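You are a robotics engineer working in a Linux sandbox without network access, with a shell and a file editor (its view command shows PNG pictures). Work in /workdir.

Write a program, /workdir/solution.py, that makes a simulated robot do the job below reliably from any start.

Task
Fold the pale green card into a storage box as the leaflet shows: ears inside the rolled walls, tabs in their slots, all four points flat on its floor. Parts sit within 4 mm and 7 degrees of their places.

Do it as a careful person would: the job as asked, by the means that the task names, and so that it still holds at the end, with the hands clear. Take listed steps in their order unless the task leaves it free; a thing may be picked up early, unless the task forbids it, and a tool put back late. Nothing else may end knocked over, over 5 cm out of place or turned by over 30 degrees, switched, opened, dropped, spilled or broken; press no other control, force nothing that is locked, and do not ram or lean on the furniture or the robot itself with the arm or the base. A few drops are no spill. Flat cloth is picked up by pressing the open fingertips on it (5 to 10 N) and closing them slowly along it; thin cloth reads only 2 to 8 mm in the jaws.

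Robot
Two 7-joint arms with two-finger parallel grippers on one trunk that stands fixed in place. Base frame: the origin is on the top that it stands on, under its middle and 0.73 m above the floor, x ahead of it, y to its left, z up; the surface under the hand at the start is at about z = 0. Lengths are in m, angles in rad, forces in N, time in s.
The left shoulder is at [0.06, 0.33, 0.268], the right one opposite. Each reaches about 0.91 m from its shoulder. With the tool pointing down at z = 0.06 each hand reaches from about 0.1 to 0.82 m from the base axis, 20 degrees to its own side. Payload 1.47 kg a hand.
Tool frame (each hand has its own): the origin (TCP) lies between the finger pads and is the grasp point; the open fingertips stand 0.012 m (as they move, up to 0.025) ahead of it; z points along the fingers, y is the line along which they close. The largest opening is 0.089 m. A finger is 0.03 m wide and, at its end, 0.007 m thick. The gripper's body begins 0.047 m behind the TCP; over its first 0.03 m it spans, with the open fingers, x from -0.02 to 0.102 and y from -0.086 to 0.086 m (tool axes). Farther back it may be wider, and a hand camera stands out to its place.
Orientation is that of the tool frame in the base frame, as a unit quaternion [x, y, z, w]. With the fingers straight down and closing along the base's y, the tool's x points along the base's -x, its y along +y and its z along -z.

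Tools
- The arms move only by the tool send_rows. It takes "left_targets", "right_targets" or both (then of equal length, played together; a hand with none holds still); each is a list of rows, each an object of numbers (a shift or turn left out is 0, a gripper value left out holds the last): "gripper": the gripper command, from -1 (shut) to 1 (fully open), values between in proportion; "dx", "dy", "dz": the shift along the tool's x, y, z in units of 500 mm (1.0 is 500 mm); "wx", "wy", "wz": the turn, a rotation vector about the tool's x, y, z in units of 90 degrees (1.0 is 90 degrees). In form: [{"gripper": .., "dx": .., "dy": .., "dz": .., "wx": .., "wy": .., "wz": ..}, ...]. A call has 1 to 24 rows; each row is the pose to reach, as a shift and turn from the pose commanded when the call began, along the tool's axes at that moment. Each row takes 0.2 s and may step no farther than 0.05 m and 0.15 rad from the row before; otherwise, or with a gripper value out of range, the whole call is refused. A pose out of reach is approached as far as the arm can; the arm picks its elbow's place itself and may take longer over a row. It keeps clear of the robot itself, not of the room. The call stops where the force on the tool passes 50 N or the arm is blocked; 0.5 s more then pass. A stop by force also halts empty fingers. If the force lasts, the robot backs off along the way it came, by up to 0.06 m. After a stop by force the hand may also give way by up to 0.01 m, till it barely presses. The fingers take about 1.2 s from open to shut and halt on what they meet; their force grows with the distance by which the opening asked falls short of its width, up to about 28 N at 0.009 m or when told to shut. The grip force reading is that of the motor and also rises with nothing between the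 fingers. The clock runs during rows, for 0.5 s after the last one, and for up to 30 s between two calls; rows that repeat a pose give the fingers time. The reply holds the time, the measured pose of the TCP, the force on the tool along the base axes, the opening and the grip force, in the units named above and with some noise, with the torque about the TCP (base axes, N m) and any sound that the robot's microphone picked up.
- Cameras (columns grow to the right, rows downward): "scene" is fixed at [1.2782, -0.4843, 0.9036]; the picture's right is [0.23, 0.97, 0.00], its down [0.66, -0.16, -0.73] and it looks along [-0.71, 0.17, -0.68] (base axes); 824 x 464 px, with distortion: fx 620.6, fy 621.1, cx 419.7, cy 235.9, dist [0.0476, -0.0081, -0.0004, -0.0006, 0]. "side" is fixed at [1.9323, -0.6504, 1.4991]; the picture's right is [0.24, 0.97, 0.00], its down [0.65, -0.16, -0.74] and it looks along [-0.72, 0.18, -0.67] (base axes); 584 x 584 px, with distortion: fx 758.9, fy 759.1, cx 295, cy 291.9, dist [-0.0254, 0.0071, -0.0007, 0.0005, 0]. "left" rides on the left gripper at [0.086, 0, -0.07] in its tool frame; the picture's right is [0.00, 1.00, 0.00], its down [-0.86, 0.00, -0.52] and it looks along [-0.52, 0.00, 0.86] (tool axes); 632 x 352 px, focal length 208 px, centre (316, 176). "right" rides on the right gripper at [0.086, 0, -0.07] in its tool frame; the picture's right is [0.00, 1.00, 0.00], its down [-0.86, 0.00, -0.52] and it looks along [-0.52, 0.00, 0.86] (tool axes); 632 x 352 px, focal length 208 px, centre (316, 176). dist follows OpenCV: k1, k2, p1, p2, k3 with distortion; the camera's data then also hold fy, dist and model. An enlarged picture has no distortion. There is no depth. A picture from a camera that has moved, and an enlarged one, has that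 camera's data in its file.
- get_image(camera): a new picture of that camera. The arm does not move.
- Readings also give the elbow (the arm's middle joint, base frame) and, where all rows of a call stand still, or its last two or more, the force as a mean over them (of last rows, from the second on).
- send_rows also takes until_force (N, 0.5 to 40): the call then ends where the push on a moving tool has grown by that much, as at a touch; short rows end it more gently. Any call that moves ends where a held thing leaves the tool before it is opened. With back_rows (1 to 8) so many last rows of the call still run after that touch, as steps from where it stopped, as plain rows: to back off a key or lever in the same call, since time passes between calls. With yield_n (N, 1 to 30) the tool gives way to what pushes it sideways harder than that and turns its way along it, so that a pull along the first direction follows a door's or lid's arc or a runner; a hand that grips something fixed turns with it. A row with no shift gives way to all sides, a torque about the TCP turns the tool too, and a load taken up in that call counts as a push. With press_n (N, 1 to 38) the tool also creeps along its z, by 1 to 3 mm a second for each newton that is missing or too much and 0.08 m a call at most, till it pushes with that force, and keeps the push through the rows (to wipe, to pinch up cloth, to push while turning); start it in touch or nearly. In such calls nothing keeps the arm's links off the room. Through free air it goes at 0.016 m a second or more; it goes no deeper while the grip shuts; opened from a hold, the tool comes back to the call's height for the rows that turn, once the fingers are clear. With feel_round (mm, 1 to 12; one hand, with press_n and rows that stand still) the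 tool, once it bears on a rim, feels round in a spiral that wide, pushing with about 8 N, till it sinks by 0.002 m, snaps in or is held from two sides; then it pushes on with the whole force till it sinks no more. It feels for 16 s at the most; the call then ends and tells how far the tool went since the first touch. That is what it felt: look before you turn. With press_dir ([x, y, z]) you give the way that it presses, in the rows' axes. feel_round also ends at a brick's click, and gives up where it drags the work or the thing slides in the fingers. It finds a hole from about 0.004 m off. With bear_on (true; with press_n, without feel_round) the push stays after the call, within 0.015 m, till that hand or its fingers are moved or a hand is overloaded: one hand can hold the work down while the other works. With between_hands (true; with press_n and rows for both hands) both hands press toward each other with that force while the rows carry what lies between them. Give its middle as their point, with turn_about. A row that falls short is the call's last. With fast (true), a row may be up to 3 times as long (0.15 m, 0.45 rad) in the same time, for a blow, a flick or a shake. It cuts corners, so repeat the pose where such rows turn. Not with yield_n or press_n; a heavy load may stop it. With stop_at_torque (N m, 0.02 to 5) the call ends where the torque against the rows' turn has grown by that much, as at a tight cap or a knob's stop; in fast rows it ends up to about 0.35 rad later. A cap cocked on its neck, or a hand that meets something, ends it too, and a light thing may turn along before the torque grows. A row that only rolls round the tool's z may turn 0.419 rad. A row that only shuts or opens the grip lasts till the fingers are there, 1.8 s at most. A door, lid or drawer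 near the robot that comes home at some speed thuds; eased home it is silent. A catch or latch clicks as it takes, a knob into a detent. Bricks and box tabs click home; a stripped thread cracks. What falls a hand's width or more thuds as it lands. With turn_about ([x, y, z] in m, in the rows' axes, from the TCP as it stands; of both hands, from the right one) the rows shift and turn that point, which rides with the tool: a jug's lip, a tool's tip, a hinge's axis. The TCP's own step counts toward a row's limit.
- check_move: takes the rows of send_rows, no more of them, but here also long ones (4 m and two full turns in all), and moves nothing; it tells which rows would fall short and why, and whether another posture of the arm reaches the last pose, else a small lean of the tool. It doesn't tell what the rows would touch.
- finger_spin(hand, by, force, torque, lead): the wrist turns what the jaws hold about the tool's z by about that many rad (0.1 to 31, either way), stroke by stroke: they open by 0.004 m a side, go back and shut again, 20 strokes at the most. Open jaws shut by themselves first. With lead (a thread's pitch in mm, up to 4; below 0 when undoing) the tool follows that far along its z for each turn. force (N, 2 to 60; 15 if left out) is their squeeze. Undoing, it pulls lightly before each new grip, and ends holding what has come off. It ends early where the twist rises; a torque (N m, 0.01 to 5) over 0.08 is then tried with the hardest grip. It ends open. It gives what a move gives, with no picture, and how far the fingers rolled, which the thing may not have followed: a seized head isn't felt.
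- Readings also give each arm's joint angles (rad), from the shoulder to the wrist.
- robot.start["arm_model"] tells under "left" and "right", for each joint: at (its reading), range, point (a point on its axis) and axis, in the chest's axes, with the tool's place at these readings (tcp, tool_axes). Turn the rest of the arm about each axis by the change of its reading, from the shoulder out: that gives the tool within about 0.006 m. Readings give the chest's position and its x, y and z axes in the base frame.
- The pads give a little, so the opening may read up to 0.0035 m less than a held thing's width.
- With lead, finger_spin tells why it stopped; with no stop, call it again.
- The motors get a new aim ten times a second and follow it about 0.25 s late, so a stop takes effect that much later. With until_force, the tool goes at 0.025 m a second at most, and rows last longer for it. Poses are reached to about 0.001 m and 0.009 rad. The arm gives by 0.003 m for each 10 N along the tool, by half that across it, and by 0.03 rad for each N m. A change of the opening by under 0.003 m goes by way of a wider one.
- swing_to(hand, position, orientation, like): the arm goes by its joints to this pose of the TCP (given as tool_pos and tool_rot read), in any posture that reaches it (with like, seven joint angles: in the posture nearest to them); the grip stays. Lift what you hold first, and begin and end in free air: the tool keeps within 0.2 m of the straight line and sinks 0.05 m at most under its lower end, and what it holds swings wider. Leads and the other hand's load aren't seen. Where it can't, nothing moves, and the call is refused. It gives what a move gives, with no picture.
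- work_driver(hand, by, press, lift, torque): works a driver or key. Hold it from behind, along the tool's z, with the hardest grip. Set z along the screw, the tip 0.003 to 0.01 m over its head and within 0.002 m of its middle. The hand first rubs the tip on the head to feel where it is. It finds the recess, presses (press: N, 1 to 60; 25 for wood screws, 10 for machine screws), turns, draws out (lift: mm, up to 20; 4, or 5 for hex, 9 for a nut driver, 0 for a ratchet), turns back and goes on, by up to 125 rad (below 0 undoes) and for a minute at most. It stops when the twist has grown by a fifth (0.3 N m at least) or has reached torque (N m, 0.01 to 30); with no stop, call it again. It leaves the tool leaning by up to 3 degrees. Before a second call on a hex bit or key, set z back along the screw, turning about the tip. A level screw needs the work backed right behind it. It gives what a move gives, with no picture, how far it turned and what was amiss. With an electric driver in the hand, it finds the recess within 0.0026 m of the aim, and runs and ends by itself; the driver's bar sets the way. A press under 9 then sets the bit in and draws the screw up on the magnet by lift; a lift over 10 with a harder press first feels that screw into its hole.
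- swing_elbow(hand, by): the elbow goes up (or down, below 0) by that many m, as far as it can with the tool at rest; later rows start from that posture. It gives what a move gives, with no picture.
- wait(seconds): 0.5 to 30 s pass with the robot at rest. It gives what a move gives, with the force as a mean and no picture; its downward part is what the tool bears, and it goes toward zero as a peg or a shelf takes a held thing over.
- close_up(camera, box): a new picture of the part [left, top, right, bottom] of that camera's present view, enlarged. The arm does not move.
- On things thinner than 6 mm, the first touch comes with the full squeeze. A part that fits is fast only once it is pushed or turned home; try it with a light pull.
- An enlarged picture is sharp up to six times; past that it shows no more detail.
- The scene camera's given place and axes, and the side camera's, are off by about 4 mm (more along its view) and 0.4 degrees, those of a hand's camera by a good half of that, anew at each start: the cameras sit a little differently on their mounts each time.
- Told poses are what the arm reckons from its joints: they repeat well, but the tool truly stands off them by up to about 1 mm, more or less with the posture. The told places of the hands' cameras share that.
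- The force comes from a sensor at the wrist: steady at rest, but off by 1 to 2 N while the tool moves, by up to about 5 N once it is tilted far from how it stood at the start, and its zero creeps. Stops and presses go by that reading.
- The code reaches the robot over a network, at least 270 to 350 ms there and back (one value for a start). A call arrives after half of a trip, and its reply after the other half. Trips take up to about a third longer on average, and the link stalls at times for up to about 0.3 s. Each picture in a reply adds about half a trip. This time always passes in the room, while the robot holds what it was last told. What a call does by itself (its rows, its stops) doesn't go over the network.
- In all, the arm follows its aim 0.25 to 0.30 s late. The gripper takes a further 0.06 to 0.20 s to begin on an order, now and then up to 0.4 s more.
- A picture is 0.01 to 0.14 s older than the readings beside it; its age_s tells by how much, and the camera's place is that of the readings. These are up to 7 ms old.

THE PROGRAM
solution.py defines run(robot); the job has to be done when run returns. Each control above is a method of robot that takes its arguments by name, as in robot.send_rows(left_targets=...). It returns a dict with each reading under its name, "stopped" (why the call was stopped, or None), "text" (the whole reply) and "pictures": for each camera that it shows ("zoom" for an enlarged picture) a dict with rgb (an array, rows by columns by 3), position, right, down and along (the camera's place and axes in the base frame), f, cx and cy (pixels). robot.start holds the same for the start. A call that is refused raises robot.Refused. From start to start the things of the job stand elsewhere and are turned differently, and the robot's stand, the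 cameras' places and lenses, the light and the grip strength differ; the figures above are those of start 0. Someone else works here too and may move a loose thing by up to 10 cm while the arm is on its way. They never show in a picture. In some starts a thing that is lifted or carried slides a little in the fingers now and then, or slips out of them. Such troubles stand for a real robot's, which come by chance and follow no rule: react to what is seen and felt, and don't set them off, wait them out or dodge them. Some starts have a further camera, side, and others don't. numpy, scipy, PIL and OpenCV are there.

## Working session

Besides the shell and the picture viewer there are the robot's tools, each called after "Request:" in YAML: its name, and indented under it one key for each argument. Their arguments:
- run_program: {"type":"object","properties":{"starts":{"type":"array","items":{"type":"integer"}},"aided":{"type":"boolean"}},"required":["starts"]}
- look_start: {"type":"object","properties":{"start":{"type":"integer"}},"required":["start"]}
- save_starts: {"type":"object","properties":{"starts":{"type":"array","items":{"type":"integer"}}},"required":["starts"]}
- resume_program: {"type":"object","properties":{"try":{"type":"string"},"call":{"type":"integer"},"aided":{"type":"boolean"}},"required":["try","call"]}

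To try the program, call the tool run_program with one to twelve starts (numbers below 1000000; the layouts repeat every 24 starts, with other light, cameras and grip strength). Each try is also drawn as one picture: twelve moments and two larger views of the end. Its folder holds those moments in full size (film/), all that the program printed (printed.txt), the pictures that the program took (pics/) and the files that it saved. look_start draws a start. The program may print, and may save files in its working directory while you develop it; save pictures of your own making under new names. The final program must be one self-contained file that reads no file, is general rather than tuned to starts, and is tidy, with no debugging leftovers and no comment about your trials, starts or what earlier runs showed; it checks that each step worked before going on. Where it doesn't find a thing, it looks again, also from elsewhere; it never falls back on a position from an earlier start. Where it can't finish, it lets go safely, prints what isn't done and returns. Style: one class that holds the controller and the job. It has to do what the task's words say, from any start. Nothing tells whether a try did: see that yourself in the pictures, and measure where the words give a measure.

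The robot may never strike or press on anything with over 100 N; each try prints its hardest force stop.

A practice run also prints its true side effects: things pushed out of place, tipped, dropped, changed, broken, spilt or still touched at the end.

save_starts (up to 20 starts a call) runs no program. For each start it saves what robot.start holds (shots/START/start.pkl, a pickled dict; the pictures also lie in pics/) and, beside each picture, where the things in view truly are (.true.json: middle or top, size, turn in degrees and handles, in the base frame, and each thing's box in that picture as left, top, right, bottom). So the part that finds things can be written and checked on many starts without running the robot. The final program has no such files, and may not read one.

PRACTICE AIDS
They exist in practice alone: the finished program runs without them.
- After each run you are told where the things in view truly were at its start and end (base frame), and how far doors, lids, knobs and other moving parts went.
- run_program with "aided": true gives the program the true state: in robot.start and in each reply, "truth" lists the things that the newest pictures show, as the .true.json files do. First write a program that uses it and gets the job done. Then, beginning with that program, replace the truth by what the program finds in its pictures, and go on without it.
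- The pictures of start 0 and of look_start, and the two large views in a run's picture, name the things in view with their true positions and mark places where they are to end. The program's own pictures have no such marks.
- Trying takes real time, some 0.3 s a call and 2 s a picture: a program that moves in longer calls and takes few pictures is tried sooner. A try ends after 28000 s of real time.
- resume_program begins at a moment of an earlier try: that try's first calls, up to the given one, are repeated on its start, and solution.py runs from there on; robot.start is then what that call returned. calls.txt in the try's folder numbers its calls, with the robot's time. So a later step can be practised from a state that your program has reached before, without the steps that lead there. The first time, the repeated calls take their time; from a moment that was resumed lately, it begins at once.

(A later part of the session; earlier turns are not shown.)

View /workdir/runs/054_start0/film.png

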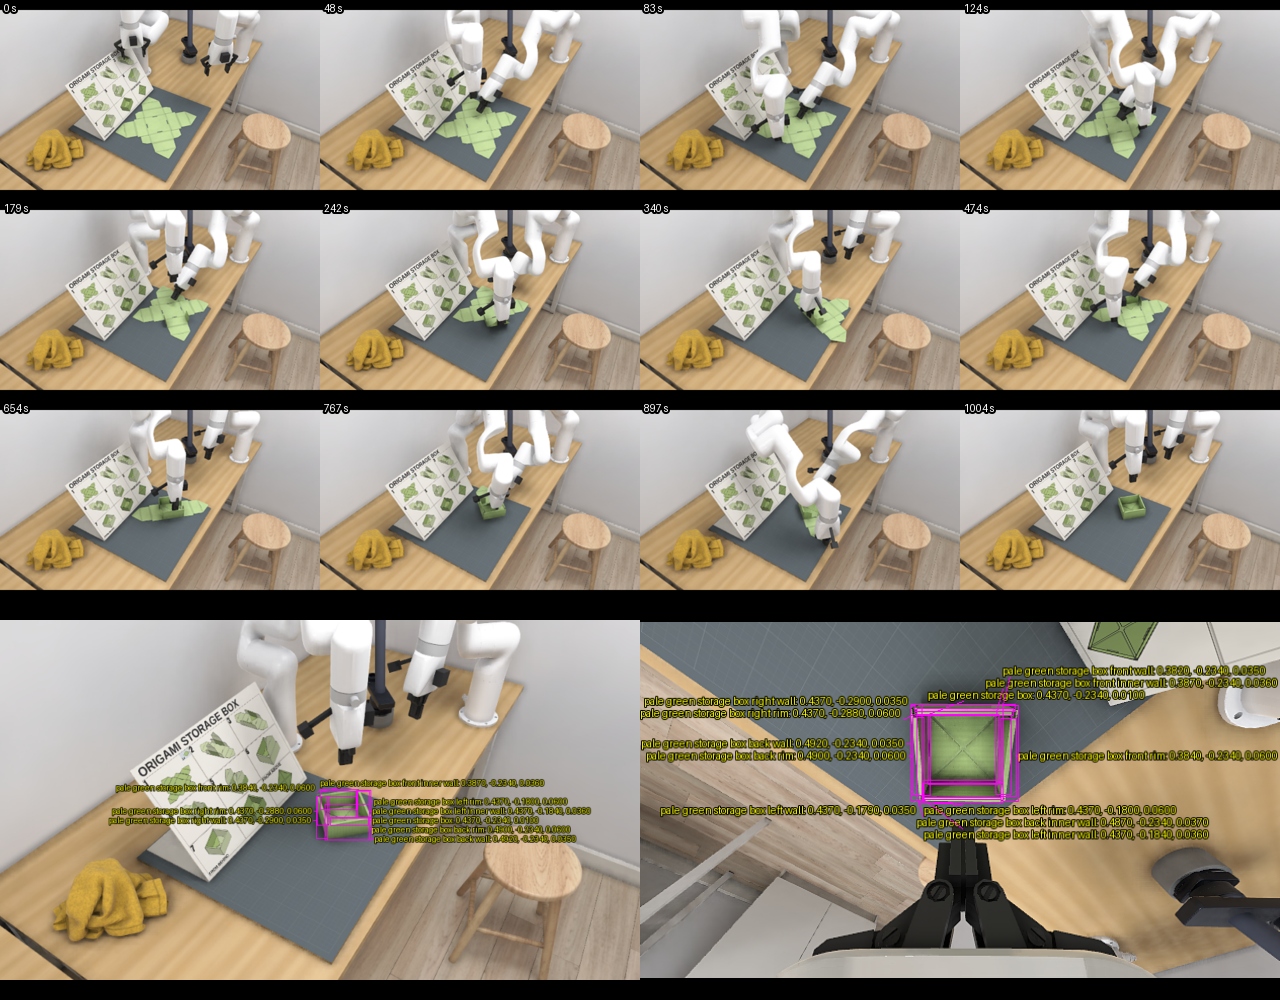

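```bash
cd /workdir && wc -l src/*.py && ls
```

```text
  176 src/a_head.py
  125 src/b_sight.py
  119 src/c_robot.py
  429 src/d_job.py
  849 total
bak
dev
pics
runs
shots
solution.py
src
start0
summ.py
```

```bash
cd /workdir && cat src/d_job.py
```

```text
    # Looking

    def picture(self, camera):
        return classify(self.call('get_image', camera=camera)['pictures'][camera])

    def view_from(self, spot, camera, height=285.0):
        """The worker's picture from above a spot, with its camera toward this bearing."""
        self.travel(self.worker, tool_pose((*spot[:2], 0), (0, 0, height - CAMERA_HEIGHT), camera))
        return self.picture(self.worker)

    def outward(self, hand, point):
        return bearing(np.subtract(point[:2], self.shoulder[hand][:2]))

    def find_things(self):
        """Find the card and the board, and share out the work between the arms."""
        for hand in HANDS:
            self.rise(hand, OVER_LEAFLET)
        views = [classify(view) for view in self.robot.start['pictures'].values()]
        for turn in (0, -40, 30, -70):
            card = search_card(views, self.folds, np.zeros(3), np.arange(0, 90, 3))
            if max(fit([view], card, self.folds, self.mount)[2] for view in views) > 0.45:
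                break
            views = [self.picture('scene')]
            for hand, side in zip(HANDS, (1, -1)):
                spot = self.shoulder[hand] + 420 * heading(side * (20 + turn / 2))
                self.travel(hand, tool_pose((*spot[:2], 0), (0, 0, OVER_LEAFLET + 40), side * turn), OVER_LEAFLET)
                views.append(self.picture(hand))
        else:
            raise RuntimeError('the card was not found')
        self.card, self.board = card, search_board(views, card)
        self.worker, self.holder = sorted(HANDS, key=lambda hand: np.hypot(*(self.shoulder[hand][:2] - card[:2])))
        self.choose_station()
        self.travel(self.holder, self.standby(), OVER_LEAFLET)
        self.travel(self.worker, tool_pose(card, (0, 0, OVER_CARD), self.outward(self.worker, card) - card[2]), OVER_LEAFLET)
        self.calibrate()
        self.home = self.card.copy()

    def choose_station(self):
        """The frame of the flap being folded: pointing from the leaflet and the arms, in reach of both."""
        near = to_frame(self.board, self.shoulder[self.worker])
        finger = np.array([0, -98, 0]) + 225 * heading(225)
        along = near[0] - finger[0] - np.sqrt(max(610 ** 2 - (near[1] - finger[1]) ** 2, 0))
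        self.station = np.r_[to_base(self.board, (np.clip(along, 35, 115), -98, 0))[:2], self.board[2] + 225]

    def calibrate(self):
        """Look at the flat card from three sides to learn how the worker's camera sits."""
        for _ in range(ATTEMPTS):
            outward = self.outward(self.worker, self.card)
            views = [self.view_from(to_base((*self.card[:2], self.board[2]), (*offset, 0)), outward + twist, height)
                     for offset, twist, height in (((-30, -60), 0, 320), ((70, -40), 90, 260), ((0, 20), -90, 260))]
            card = search_card(views, self.folds, self.card, self.station[2] + np.arange(-45, 45, 3))
            turns = (0, -90 if wrap(card[2] - self.station[2]) > -10 else 90)
            fits = [fit(views, card + [0, 0, turn], self.folds, np.zeros(6), True) for turn in turns]
            self.card, self.mount, _ = max(fits, key=lambda result: result[2])
            if min(fit([view], self.card, self.folds, self.mount)[2] for view in views) > 0.8:
                return
        raise RuntimeError('the card was not seen clearly')

    def look(self):
        """Find the card anew, from other sides and higher up if need be, and see which walls stand."""
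        for camera, height in ((135, 285), (225, 285), (180, 380), (135, 285)):
            view = self.view_from(self.card, self.board[2] + camera, height)
            card, _, quality = fit([view], self.card, self.folds, self.mount)
            if quality < 0.7:
                found = search_card([view], self.folds, self.card, self.card[2] + np.arange(-42, 43, 3))
                card, _, quality = max((card, _, quality), fit([view], found, self.folds, self.mount), key=lambda result: result[2])
            if quality < 0.4:
                continue
            moved, before, self.card = np.hypot(*(card - self.card)[:2]), self.folds.copy(), card
            for flap in np.flatnonzero(self.folds[:, 0]):
                self.folds[flap, :4] = self.likeliest(view, flap, slice(4), (ROLLED, CREASED, LEANING))
            if (self.folds != before).any():
                self.card, _, quality = fit([view], card, self.folds, self.mount)
            if quality > 0.55 and moved < 40:
                return
        raise RuntimeError('the card was not found again')

    def likeliest(self, view, flap, columns, choices):
        """Of these angles for some of a flap's creases, those that agree best with the picture."""
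        def score(angles):
            folds = self.folds.copy()
            folds[flap, columns] = angles
            return agreement(view, self.card, folds, self.mount)

        return max(choices, key=score)

    # Holding the card down

    def holder_pose(self, point, direction, lean=HOLDER_LEAN):
        """The shut holder leaning toward its shoulder, its camera off the leaflet and a flap in this direction."""
        frame = (*point[:2], self.outward(self.holder, point) + 180)
        camera = -90 if abs(wrap(frame[2] - self.board[2])) < 90 else 90
        if abs(wrap(frame[2] + camera - direction)) < 52:
            camera = -camera
        return tool_pose(frame, (-5, 0, point[2] - BOARD_TOP + 3.5), camera, lean=lean)

    def standby(self):
        spot = self.shoulder[self.holder] + 400 * heading(self.outward(self.holder, self.station))
        return self.holder_pose(np.r_[spot[:2], OVER_CARD], self.station[2], 10)

    def hold(self, flap):
        """Press the card to the board behind the flap: on a rolled wall if there is one, else on the floor."""
        frame = flap_frame(self.card, flap)
        side = int(np.sign(to_frame(frame, self.shoulder[self.holder])[1]))
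        if self.is_rolled(flap + 2):
            spot, inward = np.array([-WALL_MIDDLE, 22 * side, WALL_TOP]), heading(frame[2])
        elif self.is_rolled(flap + side):
            spot, inward = np.array([-30, WALL_MIDDLE * side, WALL_TOP]), heading(frame[2] - 90 * side)
        else:
            spot, inward = np.array([-37, 20 * side, 2]), 0
        self.holding = True
        self.travel(self.holder, self.holder_pose(to_base(frame, spot + 40 * UP), frame[2]), 120)
        self.move(self.holder, [self.shifted(self.holder, -30 * UP)] * 2, 15)
        if abs(self.touch(self.holder, 18, 2) - 10) > 6:
            raise RuntimeError('the holder did not meet the card where it should')
        way = heading(self.outward(self.holder, self.card) + 180) * np.tan(np.radians(22)) + 0.25 * inward - UP
        way = way / np.linalg.norm(way) @ self.aim[self.holder][1]
        self.move(self.holder, [self.shifted(self.holder, 0)] * 5,
                  press_n=HOLDING_FORCE, press_dir=way.tolist(), bear_on=True)
        before = self.card
        self.look()
        if np.hypot(*(self.card - before)[:2]) > 8:
            raise RuntimeError('the card moved before it was held')

    def let_go(self):
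        if self.holding:
            self.holding = False
            self.move(self.holder, [self.shifted(self.holder, lift * UP) for lift in (5, 10, 20, 45)], 15)
            self.aim[self.holder] = self.pose(self.holder)
            self.travel(self.holder, self.standby(), 110)

    # Moving the card

    def is_rolled(self, flap):
        return tuple(self.folds[flap % 4, :4]) == ROLLED

    def away_from_holder(self, frame, camera):
        """This bearing in a frame or its opposite, whichever keeps the worker's camera off the holder."""
        offset = wrap(frame[2] + camera - self.outward(self.holder, frame))
        return camera if abs(offset) < 90 else camera + 180

    def drag(self, goal):
        """Slide the flat card along one of its axes, by a corner of the fingers hooked into a slot."""
        frames = [flap_frame(self.card, flap) for flap in range(4)]
        useful = [frame for frame in frames if to_frame(frame, (*goal[:2], 0))[0] > 7]
        frame = min(useful, key=lambda frame: heading(frame[2] - self.board[2])[1])
        distance = to_frame(frame, (*goal[:2], 0))[0]
        camera = 0 if abs(wrap(frame[2] - self.outward(self.worker, frame))) < 90 else 180
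        corner = FINGER_HALF_WIDTH * heading(155)[[0, 2, 1]]

        def hook(x, z):
            return tool_pose(frame, corner + (x, 0, z), camera, lean=25)

        self.travel(self.worker, hook(44, 30))
        self.move(self.worker, [hook(44, 9)] * 2)
        top = 9 - self.touch(self.worker, 14)
        self.move(self.worker, [hook(44, top - 1.2)] + [hook(56, top - 1.5)] * 2, 2)
        self.move(self.worker, [hook(WALL_MIDDLE + distance, top - 1.5)] * 2 + [hook(51 + distance, 15)], 5)
        self.card = self.card + distance * heading(frame[2])

    def handles(self):
        """Where the card can be gripped: x, y, height and the bearing across it, in the card's frame."""
        walls = [(*WALL_MIDDLE * heading(90 * flap)[:2], 28, 90 * flap) for flap in range(4) if self.is_rolled(flap)]
        return walls or [(77, side * EAR_CREASE, 14, 90) for side in (1, -1)]

    def turning_spot(self):
        """Where the card can turn without a flat flap meeting the leaflet."""
        return to_base(self.board, to_frame(self.board, to_base(self.station, (0, 0, 0))) * [1, 0, 0] + [-15, -145, 0])[:2]

    def carry(self, goal):
        """Slide and turn the card toward a frame, as far as the wrist turns, by a wall or an ear."""
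        turn = wrap(goal[2] - self.card[2])
        spot = self.turning_spot() if abs(turn) > 25 else goal[:2]
        plans = []
        for *point, across in self.handles():
            for camera in (across - 90, across + 90):
                first = wrap(self.card[2] + camera - self.outward(self.worker, to_base(self.card, point)))
                twist = first + wrap(self.outward(self.worker, to_base(self.card, point))
                                     - self.outward(self.worker, to_base((*spot, goal[2]), point)))
                for whole in (turn, turn - np.copysign(360, turn)):
                    beyond = twist + whole - np.clip(twist + whole, -WRIST_RANGE, WRIST_RANGE)
                    cost = 2 * abs(beyond) + abs(whole) + 0.1 * abs(first) + 1000 * (abs(first) > WRIST_RANGE)
                    plans.append((cost, point, camera, whole - beyond, abs(beyond) < 8))
        _, point, camera, turn, arrives = min(plans)

        def grasp(frame, lift, opening):
            return tool_pose(frame, point + lift * UP, camera, 5)[:2] + (opening,)

        self.travel(self.worker, grasp(self.card, 50, 40))
        if self.move(self.worker, [grasp(self.card, 0, 40)], 5, until_force=5):
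            raise RuntimeError('the fingers met the card on their way down')
        self.move(self.worker, [grasp(self.card, 0, 0)] * 3)
        if not 0.7 < self.opening(self.worker) < 10:
            raise RuntimeError('the card is not between the fingers')
        yaws = self.card[2] + np.linspace(0, turn, int(abs(turn) / 4) + 2)
        frames = [self.card] + [np.r_[spot, yaw] for yaw in yaws]
        frames += [np.r_[goal[:2], yaws[-1]]] if arrives else []
        self.card = frames[-1]
        self.move(self.worker, [grasp(frame, 2, 0) for frame in frames] + [grasp(self.card, 0, 0)], 10, True)
        self.move(self.worker, [grasp(self.card, 0, 30)] * 3 + [grasp(self.card, 50, 30)], 15)

    def reach(self, hand, frame, x):
        return np.hypot(*(to_base(frame, (x, 0, 0)) - self.shoulder[hand])[:2])

    def ears_workable(self, flap):
        frame = flap_frame(self.card, flap)
        fingers = to_frame(self.board, to_base(frame, [(70, 115, 0), (70, -115, 0)]))
        return self.reach(self.holder, frame, -35) < 858 and -262 < fingers[:, 1].min() and fingers[:, 1].max() < 15

    def flap_workable(self, flap):
        frame = flap_frame(self.card, flap)
        finger = to_frame(self.board, to_base(frame, (TIP + 12, 0, 0)))
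        farthest = max(self.reach(self.worker, self.station, TIP + 23) + 12, 620)
        return (self.ears_workable(flap) and self.reach(self.worker, frame, TIP + 23) < farthest
                and abs(wrap(frame[2] - self.station[2])) < 12 and finger[1] > BOARD_FRONT + 2)

    def place(self, goal, good_enough):
        """Move the card toward a frame till its place is good enough."""
        for _ in range(ATTEMPTS + 2):
            if good_enough():
                return
            self.let_go()
            if self.folds.any():
                self.carry(goal)
            else:
                self.drag(goal)
            self.look()
        raise RuntimeError('the card could not be moved to its place')

    # Folding

    def catch_edge(self, finger, edge):
        """Bring the fingers' narrow side along the board against an edge of the card.

        finger(distance, z) is their pose. Tells where the edge and the board were felt.
        """
        self.travel(self.worker, finger(edge + 8, 60))
        if np.hypot(*(self.aim[self.worker][0] - self.shoulder[self.worker])[:2]) > 560:
            self.call('swing_elbow', hand=self.worker, by=0.1)
        self.move(self.worker, [finger(edge + 8, 6)] * 2)
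        board = 6 - self.touch(self.worker, 11)
        self.move(self.worker, [finger(edge + 4, board + 3)] + [finger(edge + 4, board - 0.2)] * 4)
        outward, unloaded = finger(1, 0)[0] - finger(0, 0)[0], self.force(self.worker)
        for distance in edge + np.arange(1.2, -5, -0.8):
            self.move(self.worker, [finger(distance, board - 0.2)] * 3, 2)
            push = (self.force(self.worker) - unloaded) @ outward
            if push > 2.3:
                return distance + 0.4 * push, board
        raise RuntimeError('the edge of the card was not felt')

    def fold_ear(self, flap, side, angle):
        """Stand an ear up by bending it over to this angle."""
        frame = flap_frame(self.card, flap)
        camera = self.away_from_holder(frame, 90)
        board, now = 0.0, self.folds[flap, 4 + (side > 0)]

        def finger(y, z):
            return tool_pose(frame, (70, side * (y + FINGER_HALF_WIDTH), board + z), camera)

        def lifting(angle, lag):
            y, z = around(edge - EAR_LENGTH - 1.4 - angle / 40, angle - 1.4, EAR_LENGTH)
            return finger(y, max(z - lag, 0))

        def bending(angle):
            return finger(*around(EAR_CREASE, angle - 2, 28))

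        if now < 30:
            edge, board = self.catch_edge(finger, EAR_CREASE + EAR_LENGTH)
            self.move(self.worker, [lifting(a, 0) for a in (0, 3, 6, 10, 14, 18, 22, 26, 26, 26)], 4)
            self.move(self.worker, [finger(edge + 3, 15), finger(edge + 3, 1)] + [finger(edge + 1, 0.5)] * 2, 6)
            self.move(self.worker, [lifting(a, 4) for a in (6, 6, 12, 18, 25, 32)], 4)
        else:
            self.travel(self.worker, finger(EAR_CREASE + EAR_LENGTH + 4, 60))
            self.move(self.worker, [finger(EAR_CREASE + EAR_LENGTH + 4, 16)])
        way = [finger(81, 20.5), finger(76, 23), finger(68, 24.5), finger(54, 25)]
        way += [bending(a) for a in (105, 120, angle - 15, angle - 8)]
        self.move(self.worker, way + [bending(angle)] * 15, 5)
        self.move(self.worker, [bending(angle - 15), bending(90), finger(85, 30), finger(85, 60)], 8)

    def fold_ears(self, flap):
        """Both ears have to stand upright by themselves, for the wall beside them to close."""
        angles = {-1: 147, 1: 147}
        for _ in range(ATTEMPTS):
            for side, column in ((-1, 4), (1, 5)):
                if self.folds[flap, column] < 77:
                    self.fold_ear(flap, side, angles[side])
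                    self.folds[flap, column] = 85
            frame = flap_frame(self.card, flap)
            view = self.view_from(to_base(frame, (20, 0, 0)), frame[2])
            self.card = fit([view], self.card, self.folds, self.mount)[0]
            for side, column in ((-1, 4), (1, 5)):
                self.folds[flap, column] = self.likeliest(view, flap, column, range(0, 102, 2))
                angles[side] = min(angles[side] + 6 * (self.folds[flap, column] > 60), 160)
            if self.folds[flap, 4:].min() >= 77:
                return
        raise RuntimeError('an ear does not stand upright')

    def pinch_point(self, flap):
        """Curl the flap's point up and grip it, upright, close to its crease."""
        frame = flap_frame(self.card, flap)
        board = 0.0

        def finger(x, z):
            return tool_pose(frame, (x + FINGER_HALF_WIDTH, 3.5, board + z), self.away_from_holder(frame, 0))

        def pad(x, z, opening=60):
            return pad_pose(frame, 1, x, z, self.away_from_holder(frame, 90), opening)

        tip, board = self.catch_edge(finger, TIP)
        curl = ((1.7, 2), (2, 5), (2.7, 10), (4, 16), (6, 22), (8.5, 28), (11.5, 34), (13, 36), (13, 36))
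        self.move(self.worker, [finger(tip - inward, z) for inward, z in curl], 8)
        self.move(self.worker, [finger(tip - 6, 30), finger(tip + 4, 25)], 10)
        self.travel(self.worker, pad(209, 50), 80)
        self.move(self.worker, [pad(207, 12), pad(206, 6), pad(206, 6)])
        scoop = ((199, 6), (196, 12), (191, 18), (184, 23), (174, 22), (166, 17), (160, 13), (158.5, 13))
        self.move(self.worker, [pad(x, z) for x, z in scoop], 4)
        shutting = [pad(158.5, 13, opening) for opening in (50, 40, 30, 20, 10) for _ in range(2)]
        self.move(self.worker, shutting + [pad(POINT_CREASE, 13, 0)] * 5)
        if self.opening(self.worker) < 0.8:
            raise RuntimeError('the point is not between the fingers')

    def crease_flap(self, flap):
        """By the gripped point, break both creases of the rim and raise the wall."""
        frame = flap_frame(self.card, flap)
        camera = self.away_from_holder(frame, 90)
        self.move(self.worker, [self.shifted(self.worker, -4 * UP)] * 4)
        depth = self.bear_down(self.worker, 4.5) - 0.5

        def lead(crease, angle, radius, lean=0):
            x, z = around(crease, angle, radius)
            tip = np.array([x, 0, z]) + depth * heading(90 - lean)[[0, 2, 1]]
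            return tool_pose(frame, tip, camera, lean=lean)

        self.move(self.worker, [lead(RIM_CREASE, a, 52 + min(a / 15, 2)) for a in range(5, VARIANT['angle'] + 1, 5)], gripping=True)
        angle, radius, push = VARIANT['angle'], 51.0, 0.0
        while push < VARIANT['force'] - 1.5 and radius > 37:
            angle, radius = angle + 1.5, radius - min(0.5 * (VARIANT['force'] - push), 3.5)
            self.move(self.worker, [lead(RIM_CREASE, angle, radius)] * 3, gripping=True)
            along, up, _ = heading(angle)
            push = self.force(self.worker) @ (along * heading(frame[2]) + up * UP)
        print('depth', round(depth, 1), 'ramp', angle, round(radius, 1), round(push, 1))
        self.snap()
        sweep = np.linspace(angle, 100, 12)
        way = [lead(RIM_CREASE, a, np.interp(a, (78, 100), (radius, 46.5))) for a in sweep]
        self.move(self.worker, way + way[-1:] * 5, gripping=True)
        arc = [(52, 68), (60, 69), (70, 71), (80, 72), (90, 72, 3), (100, 72, 8), (110, 72, 14), (120, 72, 20),
               (130, 70, 25)] + [(136, 67, 25)] * 8 + [(125, 72, 20), (110, 76, 12), (95, 79, 4)]
        self.move(self.worker, [lead(WALL_CREASE, *place) for place in arc], 8, True)
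        self.move(self.worker, [self.shifted(self.worker, 0, 50)] * 4 + [self.shifted(self.worker, 70 * UP)])
        self.folds[flap, :4] = CREASED

    def roll_flap(self, flap):
        """Draw the inner wall in and down, and slide its tab over the floor into the slot."""
        frame = flap_frame(self.card, flap)
        camera = self.away_from_holder(frame, 90)

        def pad(x, z, opening=88):
            return pad_pose(frame, -1, x, z, camera, opening)

        self.travel(self.worker, pad(148, 130))
        self.move(self.worker, [pad(148, 85), pad(130, 78), pad(71, 78)], 15)
        self.move(self.worker, [pad(43, 72), pad(20, 54), pad(14.5, 37)], 6)
        self.snap()
        self.clicked = False
        way = [(14.5, 36, 80), (15, 33, 71), (16, 29, 62), (17.5, 25, 53), (21, 18, 44), (25, 12, 36), (29, 7, 30), (33, 3, 26)]
        self.move(self.worker, [pad(*place) for place in way for _ in range(2)] + [pad(35, 1, 22.5)] * 8)
        slide = ((39, 1, 19), (43, 1, 14.5), (46.5, 0.5, 10.5), (49.3, 0, 7), (49.3, 0, 7))
        self.move(self.worker, [pad(*place) for place in slide for _ in range(3)])
        self.move(self.worker, [pad(47, 0, 11)] * 4)
        print('seat', self.clicked, round(self.bear_down(self.worker, 10), 1), self.force(self.worker), self.clicked)
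        self.move(self.worker, [self.shifted(self.worker, 0)] * 6)
        self.move(self.worker, [pad(47, 7, 11)] * 2 + [pad(42, 9, 25)] * 3 + [pad(35, 10, 45)] * 2 + [pad(35, 100, 45)])
        self.folds[flap, :4] = ROLLED if self.clicked else CREASED

    # The job

    def fold_flap(self, flap):
        """Bring a flap to the station and fold it from where it has got to."""
        goal = self.station - [0, 0, 90 * flap]
        if flap == 0 and self.folds[flap, 4:].min() < 77:
            self.place(goal - 20 * heading(self.board[2] + 90), lambda: self.ears_workable(flap))
            self.hold(flap)
            self.fold_ears(flap)
        self.place(goal, lambda: self.flap_workable(flap))
        if not self.holding:
            self.hold(flap)
        if not self.folds[flap, 0]:
            if flap == 2 and self.folds[flap, 4:].min() < 77:
                self.fold_ears(flap)
            self.pinch_point(flap)
            self.crease_flap(flap)
            self.look()
        self.roll_flap(flap)
        self.withdraw()
        self.look()
        if not self.is_rolled(flap):
            raise RuntimeError('a wall does not stand with its tab in the slot')

    def withdraw(self):
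        """Free the worker while the card is still held down, then the holder."""
        if self.aim[self.worker][0][2] < 100:
            self.move(self.worker, [self.shifted(self.worker, 4 * UP, max(self.opening(self.worker), 45))] * 4)
        self.rise(self.worker, OVER_CARD)
        self.let_go()

    def unfinished(self):
        return [flap for flap in (0, 2, 1, 3) if not self.is_rolled(flap)]

    def run(self):
        troubled = False
        for _ in range(MISHAPS):
            try:
                if self.home is None:
                    self.find_things()
                elif troubled:
                    self.withdraw()
                    self.look()
                while self.unfinished():
                    self.fold_flap(self.unfinished()[0])
                print('The box is folded.')
                return
            except (RuntimeError, self.robot.Refused) as trouble:
                print('Trouble:', trouble)
                troubled = True
        self.withdraw()


def run(robot):
    BoxFolder(robot).run()
```

```bash
cd /workdir && cat src/a_head.py src/c_robot.py
```

```text
"""Fold the pale green card into a storage box.

The arm nearer the card does the folding, always at the same spot of the board, while the
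other arm holds the card down. Each flap is creased, raised, rolled in and pressed till its
tab clicks; then the box is turned to bring the next flap to that spot. The eared flaps come
first. Card springs back, so every crease is bent well past the angle that it has to keep.

Lengths are in mm and angles in degrees. A flap's frame has its origin on the board under the
middle of the floor, x along the flap and z up. The board's frame has y toward the leaflet.
"""
import re

import cv2
import numpy as np
from scipy.optimize import least_squares
from scipy.spatial.transform import Rotation

UP = np.array([0.0, 0.0, 1.0])
HANDS = ('left', 'right')
ATTEMPTS, MISHAPS = 4, 10

# The card. Flaps 0 and 2 have ears; a flap is a wall, a rim, an inner wall and a point.
FLOOR = 55.0
EARED_FLAP = ((50, 52.5, 52.5), (5, 50.5, 50.5), (47, 50.5, 47), (45, 47, 2))  # length, half widths
PLAIN_FLAP = ((50, 56, 56), (5, 47.7, 47.7), (47, 47.7, 47), (45, 47, 2))
EAR_OUTLINE = ((2, 0), (48, 0), (48, 20), (38, 40), (2, 40))
EAR_CREASE, EAR_LENGTH = 52.5, 40.0
WALL_CREASE, RIM_CREASE, INNER_CREASE, POINT_CREASE, TIP = 55.0, 105.0, 110.0, 157.0, 202.0
WALL_MIDDLE, WALL_TOP = 52.5, 52.0

# Angles of a flap's wall, rim, inner wall and point.
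FLAT, ROLLED = (0, 0, 0, 0), (88, 90, 90, -88)
CREASED, LEANING = (48, 30, 42, -54), (58, 118, 62, -58)

# The board, and the line across it where the leaflet stands.
BOARD_TOP, BOARD_HALF_WIDTH, BOARD_FRONT, LEAFLET_FOOT = 9.0, 240.0, -267.5, 70.0

# The robot.
FULL_OPENING, FINGER_HALF_WIDTH, CAMERA_OFFSET, CAMERA_HEIGHT = 88.8, 15.0, 86.0, 94.0
HOLDER_LEAN, HOLDING_FORCE, WRIST_RANGE, OVER_LEAFLET, OVER_CARD = 45.0, 12.0, 140.0, 340.0, 190.0
MOUNT_ERROR = np.array([2.5, 2.5, 3.5, 0.25, 0.25, 0.25])

# Extent in x and y, and cell size, of the maps in which things are sought.
PLAN, CELL = ((-100.0, 1000.0), (-900.0, 900.0)), 4.0


def wrap(angle):
    return (angle + 180.0) % 360.0 - 180.0


def heading(angle):
    """The horizontal unit vector at this angle."""
    return np.array([np.cos(np.radians(angle)), np.sin(np.radians(angle)), 0.0])


def bearing(vector):
    return np.degrees(np.arctan2(vector[1], vector[0]))


def rotation(degrees):
    return Rotation.from_rotvec(degrees, degrees=True).as_matrix()


def rotation_vector(matrix):
    return Rotation.from_matrix(matrix).as_rotvec(degrees=True)


def to_base(frame, points):
    """Points of a frame (x, y, yaw) that lies on the board, in the base frame."""
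    axes = np.array([heading(frame[2]), heading(frame[2] + 90), UP])
    return np.asarray(points, float) @ axes + [frame[0], frame[1], BOARD_TOP]


def to_frame(frame, points):
    axes = np.array([heading(frame[2]), heading(frame[2] + 90), UP])
    return (np.asarray(points, float) - [frame[0], frame[1], BOARD_TOP]) @ axes.T


def flap_frame(card, flap):
    return np.array([card[0], card[1], card[2] + 90 * flap])


def around(crease, angle, radius):
    """Distance and height of a point that swings round a crease of the flat card."""
    x, z, _ = radius * heading(angle)
    return crease + x, 1 + z


def card_panels(card, folds, flaps=range(4)):
    """The corners of the floor and of each panel of these flaps, 2 mm thick, in the base frame."""
    def slab(frame, outline, normal):
        return to_base(frame, np.vstack([outline + normal, outline - normal]))

    square = np.array([(-FLOOR, -FLOOR, 1), (FLOOR, -FLOOR, 1), (FLOOR, FLOOR, 1), (-FLOOR, FLOOR, 1)])
    panels, across = [slab(card, square, UP)], np.array([0.0, 1.0, 0.0])
    for flap in flaps:
        frame, angles, start = flap_frame(card, flap), folds[flap], np.array([WALL_CREASE, 0, 1])
        slopes = [heading(a)[[0, 2, 1]] for a in np.cumsum(angles[:4])]
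        normals = [np.array([-slope[2], 0, slope[0]]) for slope in slopes]
        for side, ear in zip((-1, 1), angles[4:] if flap % 2 == 0 else ()):
            cos, sin, _ = heading(ear)
            out = side * cos * across + sin * normals[0]
            outline = start + side * EAR_CREASE * across + np.array(EAR_OUTLINE) @ [slopes[0], out]
            panels.append(slab(frame, outline, cos * normals[0] - side * sin * across))
        for (length, near, far), slope, normal in zip(PLAIN_FLAP if flap % 2 else EARED_FLAP, slopes, normals):
            end = start + length * slope
            outline = np.array([start - near * across, end - far * across, end + far * across, start + near * across])
            panels.append(slab(frame, outline, normal))
            start = end
    return panels


def finger_reach(opening):
    """How far the fingertips stand ahead of the TCP."""
    return np.sqrt(55.0 ** 2 - (opening / 2 - 9.0) ** 2) - 29.9


def tool_axes(camera, lean=(0, 0, 0)):
    """Fingers down with the camera toward this bearing, then leant by a rotation vector."""
    return rotation(lean) @ np.column_stack([heading(camera), heading(camera - 90), -UP])


def tool_pose(frame, tip, camera, opening=0.0, lean=0.0, lean_toward=0.0):
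    """TCP, axes and opening that put the middle of the fingertips at a point of a frame."""
    axes = tool_axes(frame[2] + camera, lean * heading(frame[2] + lean_toward + 90))
    return to_base(frame, tip) - axes[:, 2] * finger_reach(opening), axes, opening


def pad_pose(frame, pad, x, z, camera, opening):
    """The pose with the end of the outer (pad 1) or inner (pad -1) finger's pad at x, z."""
    return tool_pose(frame, (x - pad * opening / 2, 0, z), camera, opening)


def project(view, points, mount=np.zeros(6)):
    """Pixels of base-frame points; mount is the shift and turn of the camera on its mount."""
    axes = np.array([view['right'], view['down'], view['along']])
    local = (points - 1000 * np.asarray(view['position'])) @ axes.T
    local = local + np.cross(np.radians(mount[3:]), local) + mount[:3]
    x, y = np.moveaxis(np.clip(local[..., :2] / np.maximum(local[..., 2:], 5.0), -3, 3), -1, 0)
    k1, k2, p1, p2, k3 = view.get('dist', np.zeros(5))
    r2 = np.minimum(x * x + y * y, 1.0)
    scale = 1 + r2 * (k1 + r2 * (k2 + r2 * k3))
    u = x * scale + 2 * p1 * x * y + p2 * (r2 + 2 * x * x)
    v = y * scale + 2 * p2 * x * y + p1 * (r2 + 2 * y * y)
    return np.stack([view['f'] * u + view['cx'], view.get('fy', view['f']) * v + view['cy']], -1) - 0.5


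def sample(image, pixels):
    pixels = pixels.astype(np.float32)
    return cv2.remap(image, pixels[..., 0], pixels[..., 1], cv2.INTER_LINEAR)


def fill(shape, outlines):
    """A mask of the convex hulls of these sets of pixels."""
    mask = np.zeros(shape, np.uint8)
    for outline in outlines:
        cv2.fillConvexPoly(mask, cv2.convexHull(np.round(outline * 16).astype(np.int32)), 1, shift=4)
    return mask


def classify(view):
    """The view with maps of greenness, yellowness and of what looks like card and board.

    Wood, board and paper are all about equally green by this measure, so the bulk of the
    picture gives its zero whatever the camera's colour cast.
    """
    r, g, b = np.moveaxis(np.asarray(view['rgb'], np.float32) + 4, -1, 0)
    neutral = r ** 0.6 * b ** 0.4
    green = g - neutral * np.percentile(cv2.blur(g / neutral, (5, 5)), 35)
    light, yellow = cv2.blur(g, (3, 3)), cv2.blur(np.log(r / b), (3, 3))
    bright = np.percentile(light, 90)
    card = (cv2.blur(green, (3, 3)) > 0.075 * light + 2) & (yellow < 0.9) & (light > 0.2 * bright)
    board = (light > 0.22 * bright) & (light < 0.66 * bright) & (yellow < np.median(yellow)) & ~card
    return dict(view, green=green, yellow=yellow, card=card, board=board)


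class BoxFolder:
    """Controls the robot and does the job. A step that fails raises RuntimeError."""

    def __init__(self, robot):
        self.robot = robot
        self.readings = dict(robot.start)
        self.aim = {hand: self.pose(hand) for hand in HANDS}
        self.grip = dict.fromkeys(HANDS)
        self.shoulder = {}
        for hand in HANDS:
            point = np.dot(robot.start['arm_model'][hand]['point'][0], robot.start['chest axes'])
            self.shoulder[hand] = 1000 * (point + robot.start['chest position'])
        self.worker = self.holder = None
        self.card = self.home = self.board = self.station = None
        self.mount = np.zeros(6)
        self.folds = np.zeros((4, 6))
        self.holding = self.clicked = False

    # Moving the arms

    def call(self, control, **arguments):
        reply = getattr(self.robot, control)(**arguments)
        self.readings.update(reply)
        self.clicked |= 'click' in reply['text']
        return reply

    def pose(self, hand):
        axes = Rotation.from_quat(self.readings[hand + '_tool_rot']).as_matrix()
        return 1000 * np.array(self.readings[hand + '_tool_pos']), axes

    def force(self, hand):
        return np.array(self.readings[hand + '_force'])

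    def opening(self, hand):
        return 1000 * self.readings[hand + '_opening']

    def move(self, hand, poses, step=40.0, gripping=False, **options):
        """Go through poses (TCP, axes, opening) in rows of at most step. True if a touch ended it.

        It fails if the card leaves the fingers only where they are meant to be gripping it.
        """
        path, (start, start_axes) = [], self.aim[hand]
        for goal, axes, opening in poses:
            turn = rotation_vector(start_axes.T @ axes)
            count = int(max(np.linalg.norm(goal - start) / step, np.linalg.norm(turn) / 7.5) * 0.999) + 1
            for part in np.arange(1, count + 1) / count:
                path.append((start + part * (goal - start), start_axes @ rotation(part * turn), opening))
            start, start_axes = goal, axes
        while path:
            rows, (start, start_axes) = [], self.aim[hand]
            for goal, axes, opening in path[:24]:
                values = [*(goal - start) @ start_axes / 500, *rotation_vector(start_axes.T @ axes) / 90]
                rows.append(dict(zip(('dx', 'dy', 'dz', 'wx', 'wy', 'wz'), map(float, values))))
                if opening not in (None, self.grip[hand]):
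                    self.grip[hand] = opening
                    rows[-1]['gripper'] = float(np.clip(2 * opening / FULL_OPENING - 1, -1, 1))
            reply = self.call('send_rows', **{hand + '_targets': rows}, **options)
            self.aim[hand], stopped, done = (goal, axes), reply['stopped'], len(rows)
            astray = np.linalg.norm(self.pose(hand)[0] - goal) > (4 if 'out of reach' in reply['text'] else 30)
            if stopped or astray or 'press_n' in options:
                self.aim[hand], self.grip[hand] = self.pose(hand), None
            if stopped and 'until_force' in options:
                return True
            if stopped and 'held thing' in stopped and not gripping:
                done = int(re.search(r'row (\d+)', stopped).group(1))
            elif stopped or astray:
                raise RuntimeError(f"the {hand} arm fell short of its aim ({stopped or 'out of reach'})")
            path = path[done:]
        return False

    def shifted(self, hand, shift, opening=None):
        return self.aim[hand][0] + shift, self.aim[hand][1], opening

    def rise(self, hand, height):
        if self.aim[hand][0][2] < height - 1:
            self.move(hand, [self.shifted(hand, (height - self.aim[hand][0][2]) * UP)])

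    def posture(self, hand, position, axes):
        """Bearing and distance from the shoulder, height, twist of the wrist and lean of a pose."""
        offset, side = position - self.shoulder[hand], np.cross(axes[:, 2], UP)
        lean = side / max(np.linalg.norm(side), 1e-9) * np.degrees(np.arcsin(min(np.linalg.norm(side), 1)))
        twist = wrap(bearing(rotation(-lean) @ axes[:, 0]) - bearing(offset))
        return np.r_[bearing(offset), np.hypot(*offset[:2]), position[2], twist, lean]

    def travel(self, hand, pose, height=OVER_CARD):
        """Go to a pose by way of this height, turning the wrist the way round that it can."""
        self.rise(hand, height)
        start, goal = self.posture(hand, *self.aim[hand]), self.posture(hand, *pose[:2])
        wrist = np.degrees(self.readings[hand + '_joint angles'][6]) * (1 if hand == 'left' else -1)
        start[3], goal[2] = wrist + wrap(start[3] - wrist), max(goal[2], height)
        change = np.abs(goal - start)
        count = int(max(change[0] / 3, *change[1:3] / 35, (change[0] + change[3]) / 6.5, *change[4:] / 5)) + 1
        way = []
        for direction, distance, z, twist, *lean in np.linspace(start, goal, count + 1)[1:]:
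            position = self.shoulder[hand] * [1, 1, 0] + distance * heading(direction) + z * UP
            way.append((position, tool_axes(direction + twist, lean), pose[2]))
        self.move(hand, way + [pose] * 3, 45)
        self.aim[hand] = self.pose(hand)
        self.move(hand, [pose])

    def touch(self, hand, depth, force=1.5):
        """Lower the hand till it touches, and tell how far it sank."""
        start, axes = self.aim[hand]
        if not self.move(hand, [self.shifted(hand, -depth * UP)], 1.0, until_force=force):
            raise RuntimeError(f'the {hand} hand felt nothing under it')
        sunk = start[2] - self.pose(hand)[0][2]
        self.aim[hand] = start - sunk * UP, axes
        return sunk

    def bear_down(self, hand, force, rows=4):
        """Lower the hand till it presses with a force, and tell how high its fingertips then are."""
        for _ in range(8):
            missing = force - self.force(hand)[2]
            if missing < 1:
                position, axes = self.pose(hand)
                return position[2] + axes[2, 2] * finger_reach(self.opening(hand)) - BOARD_TOP
            self.move(hand, [self.shifted(hand, -min(0.55 * missing, 3) * UP)] * rows)
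        raise RuntimeError(f'the {hand} hand felt nothing under it')
```

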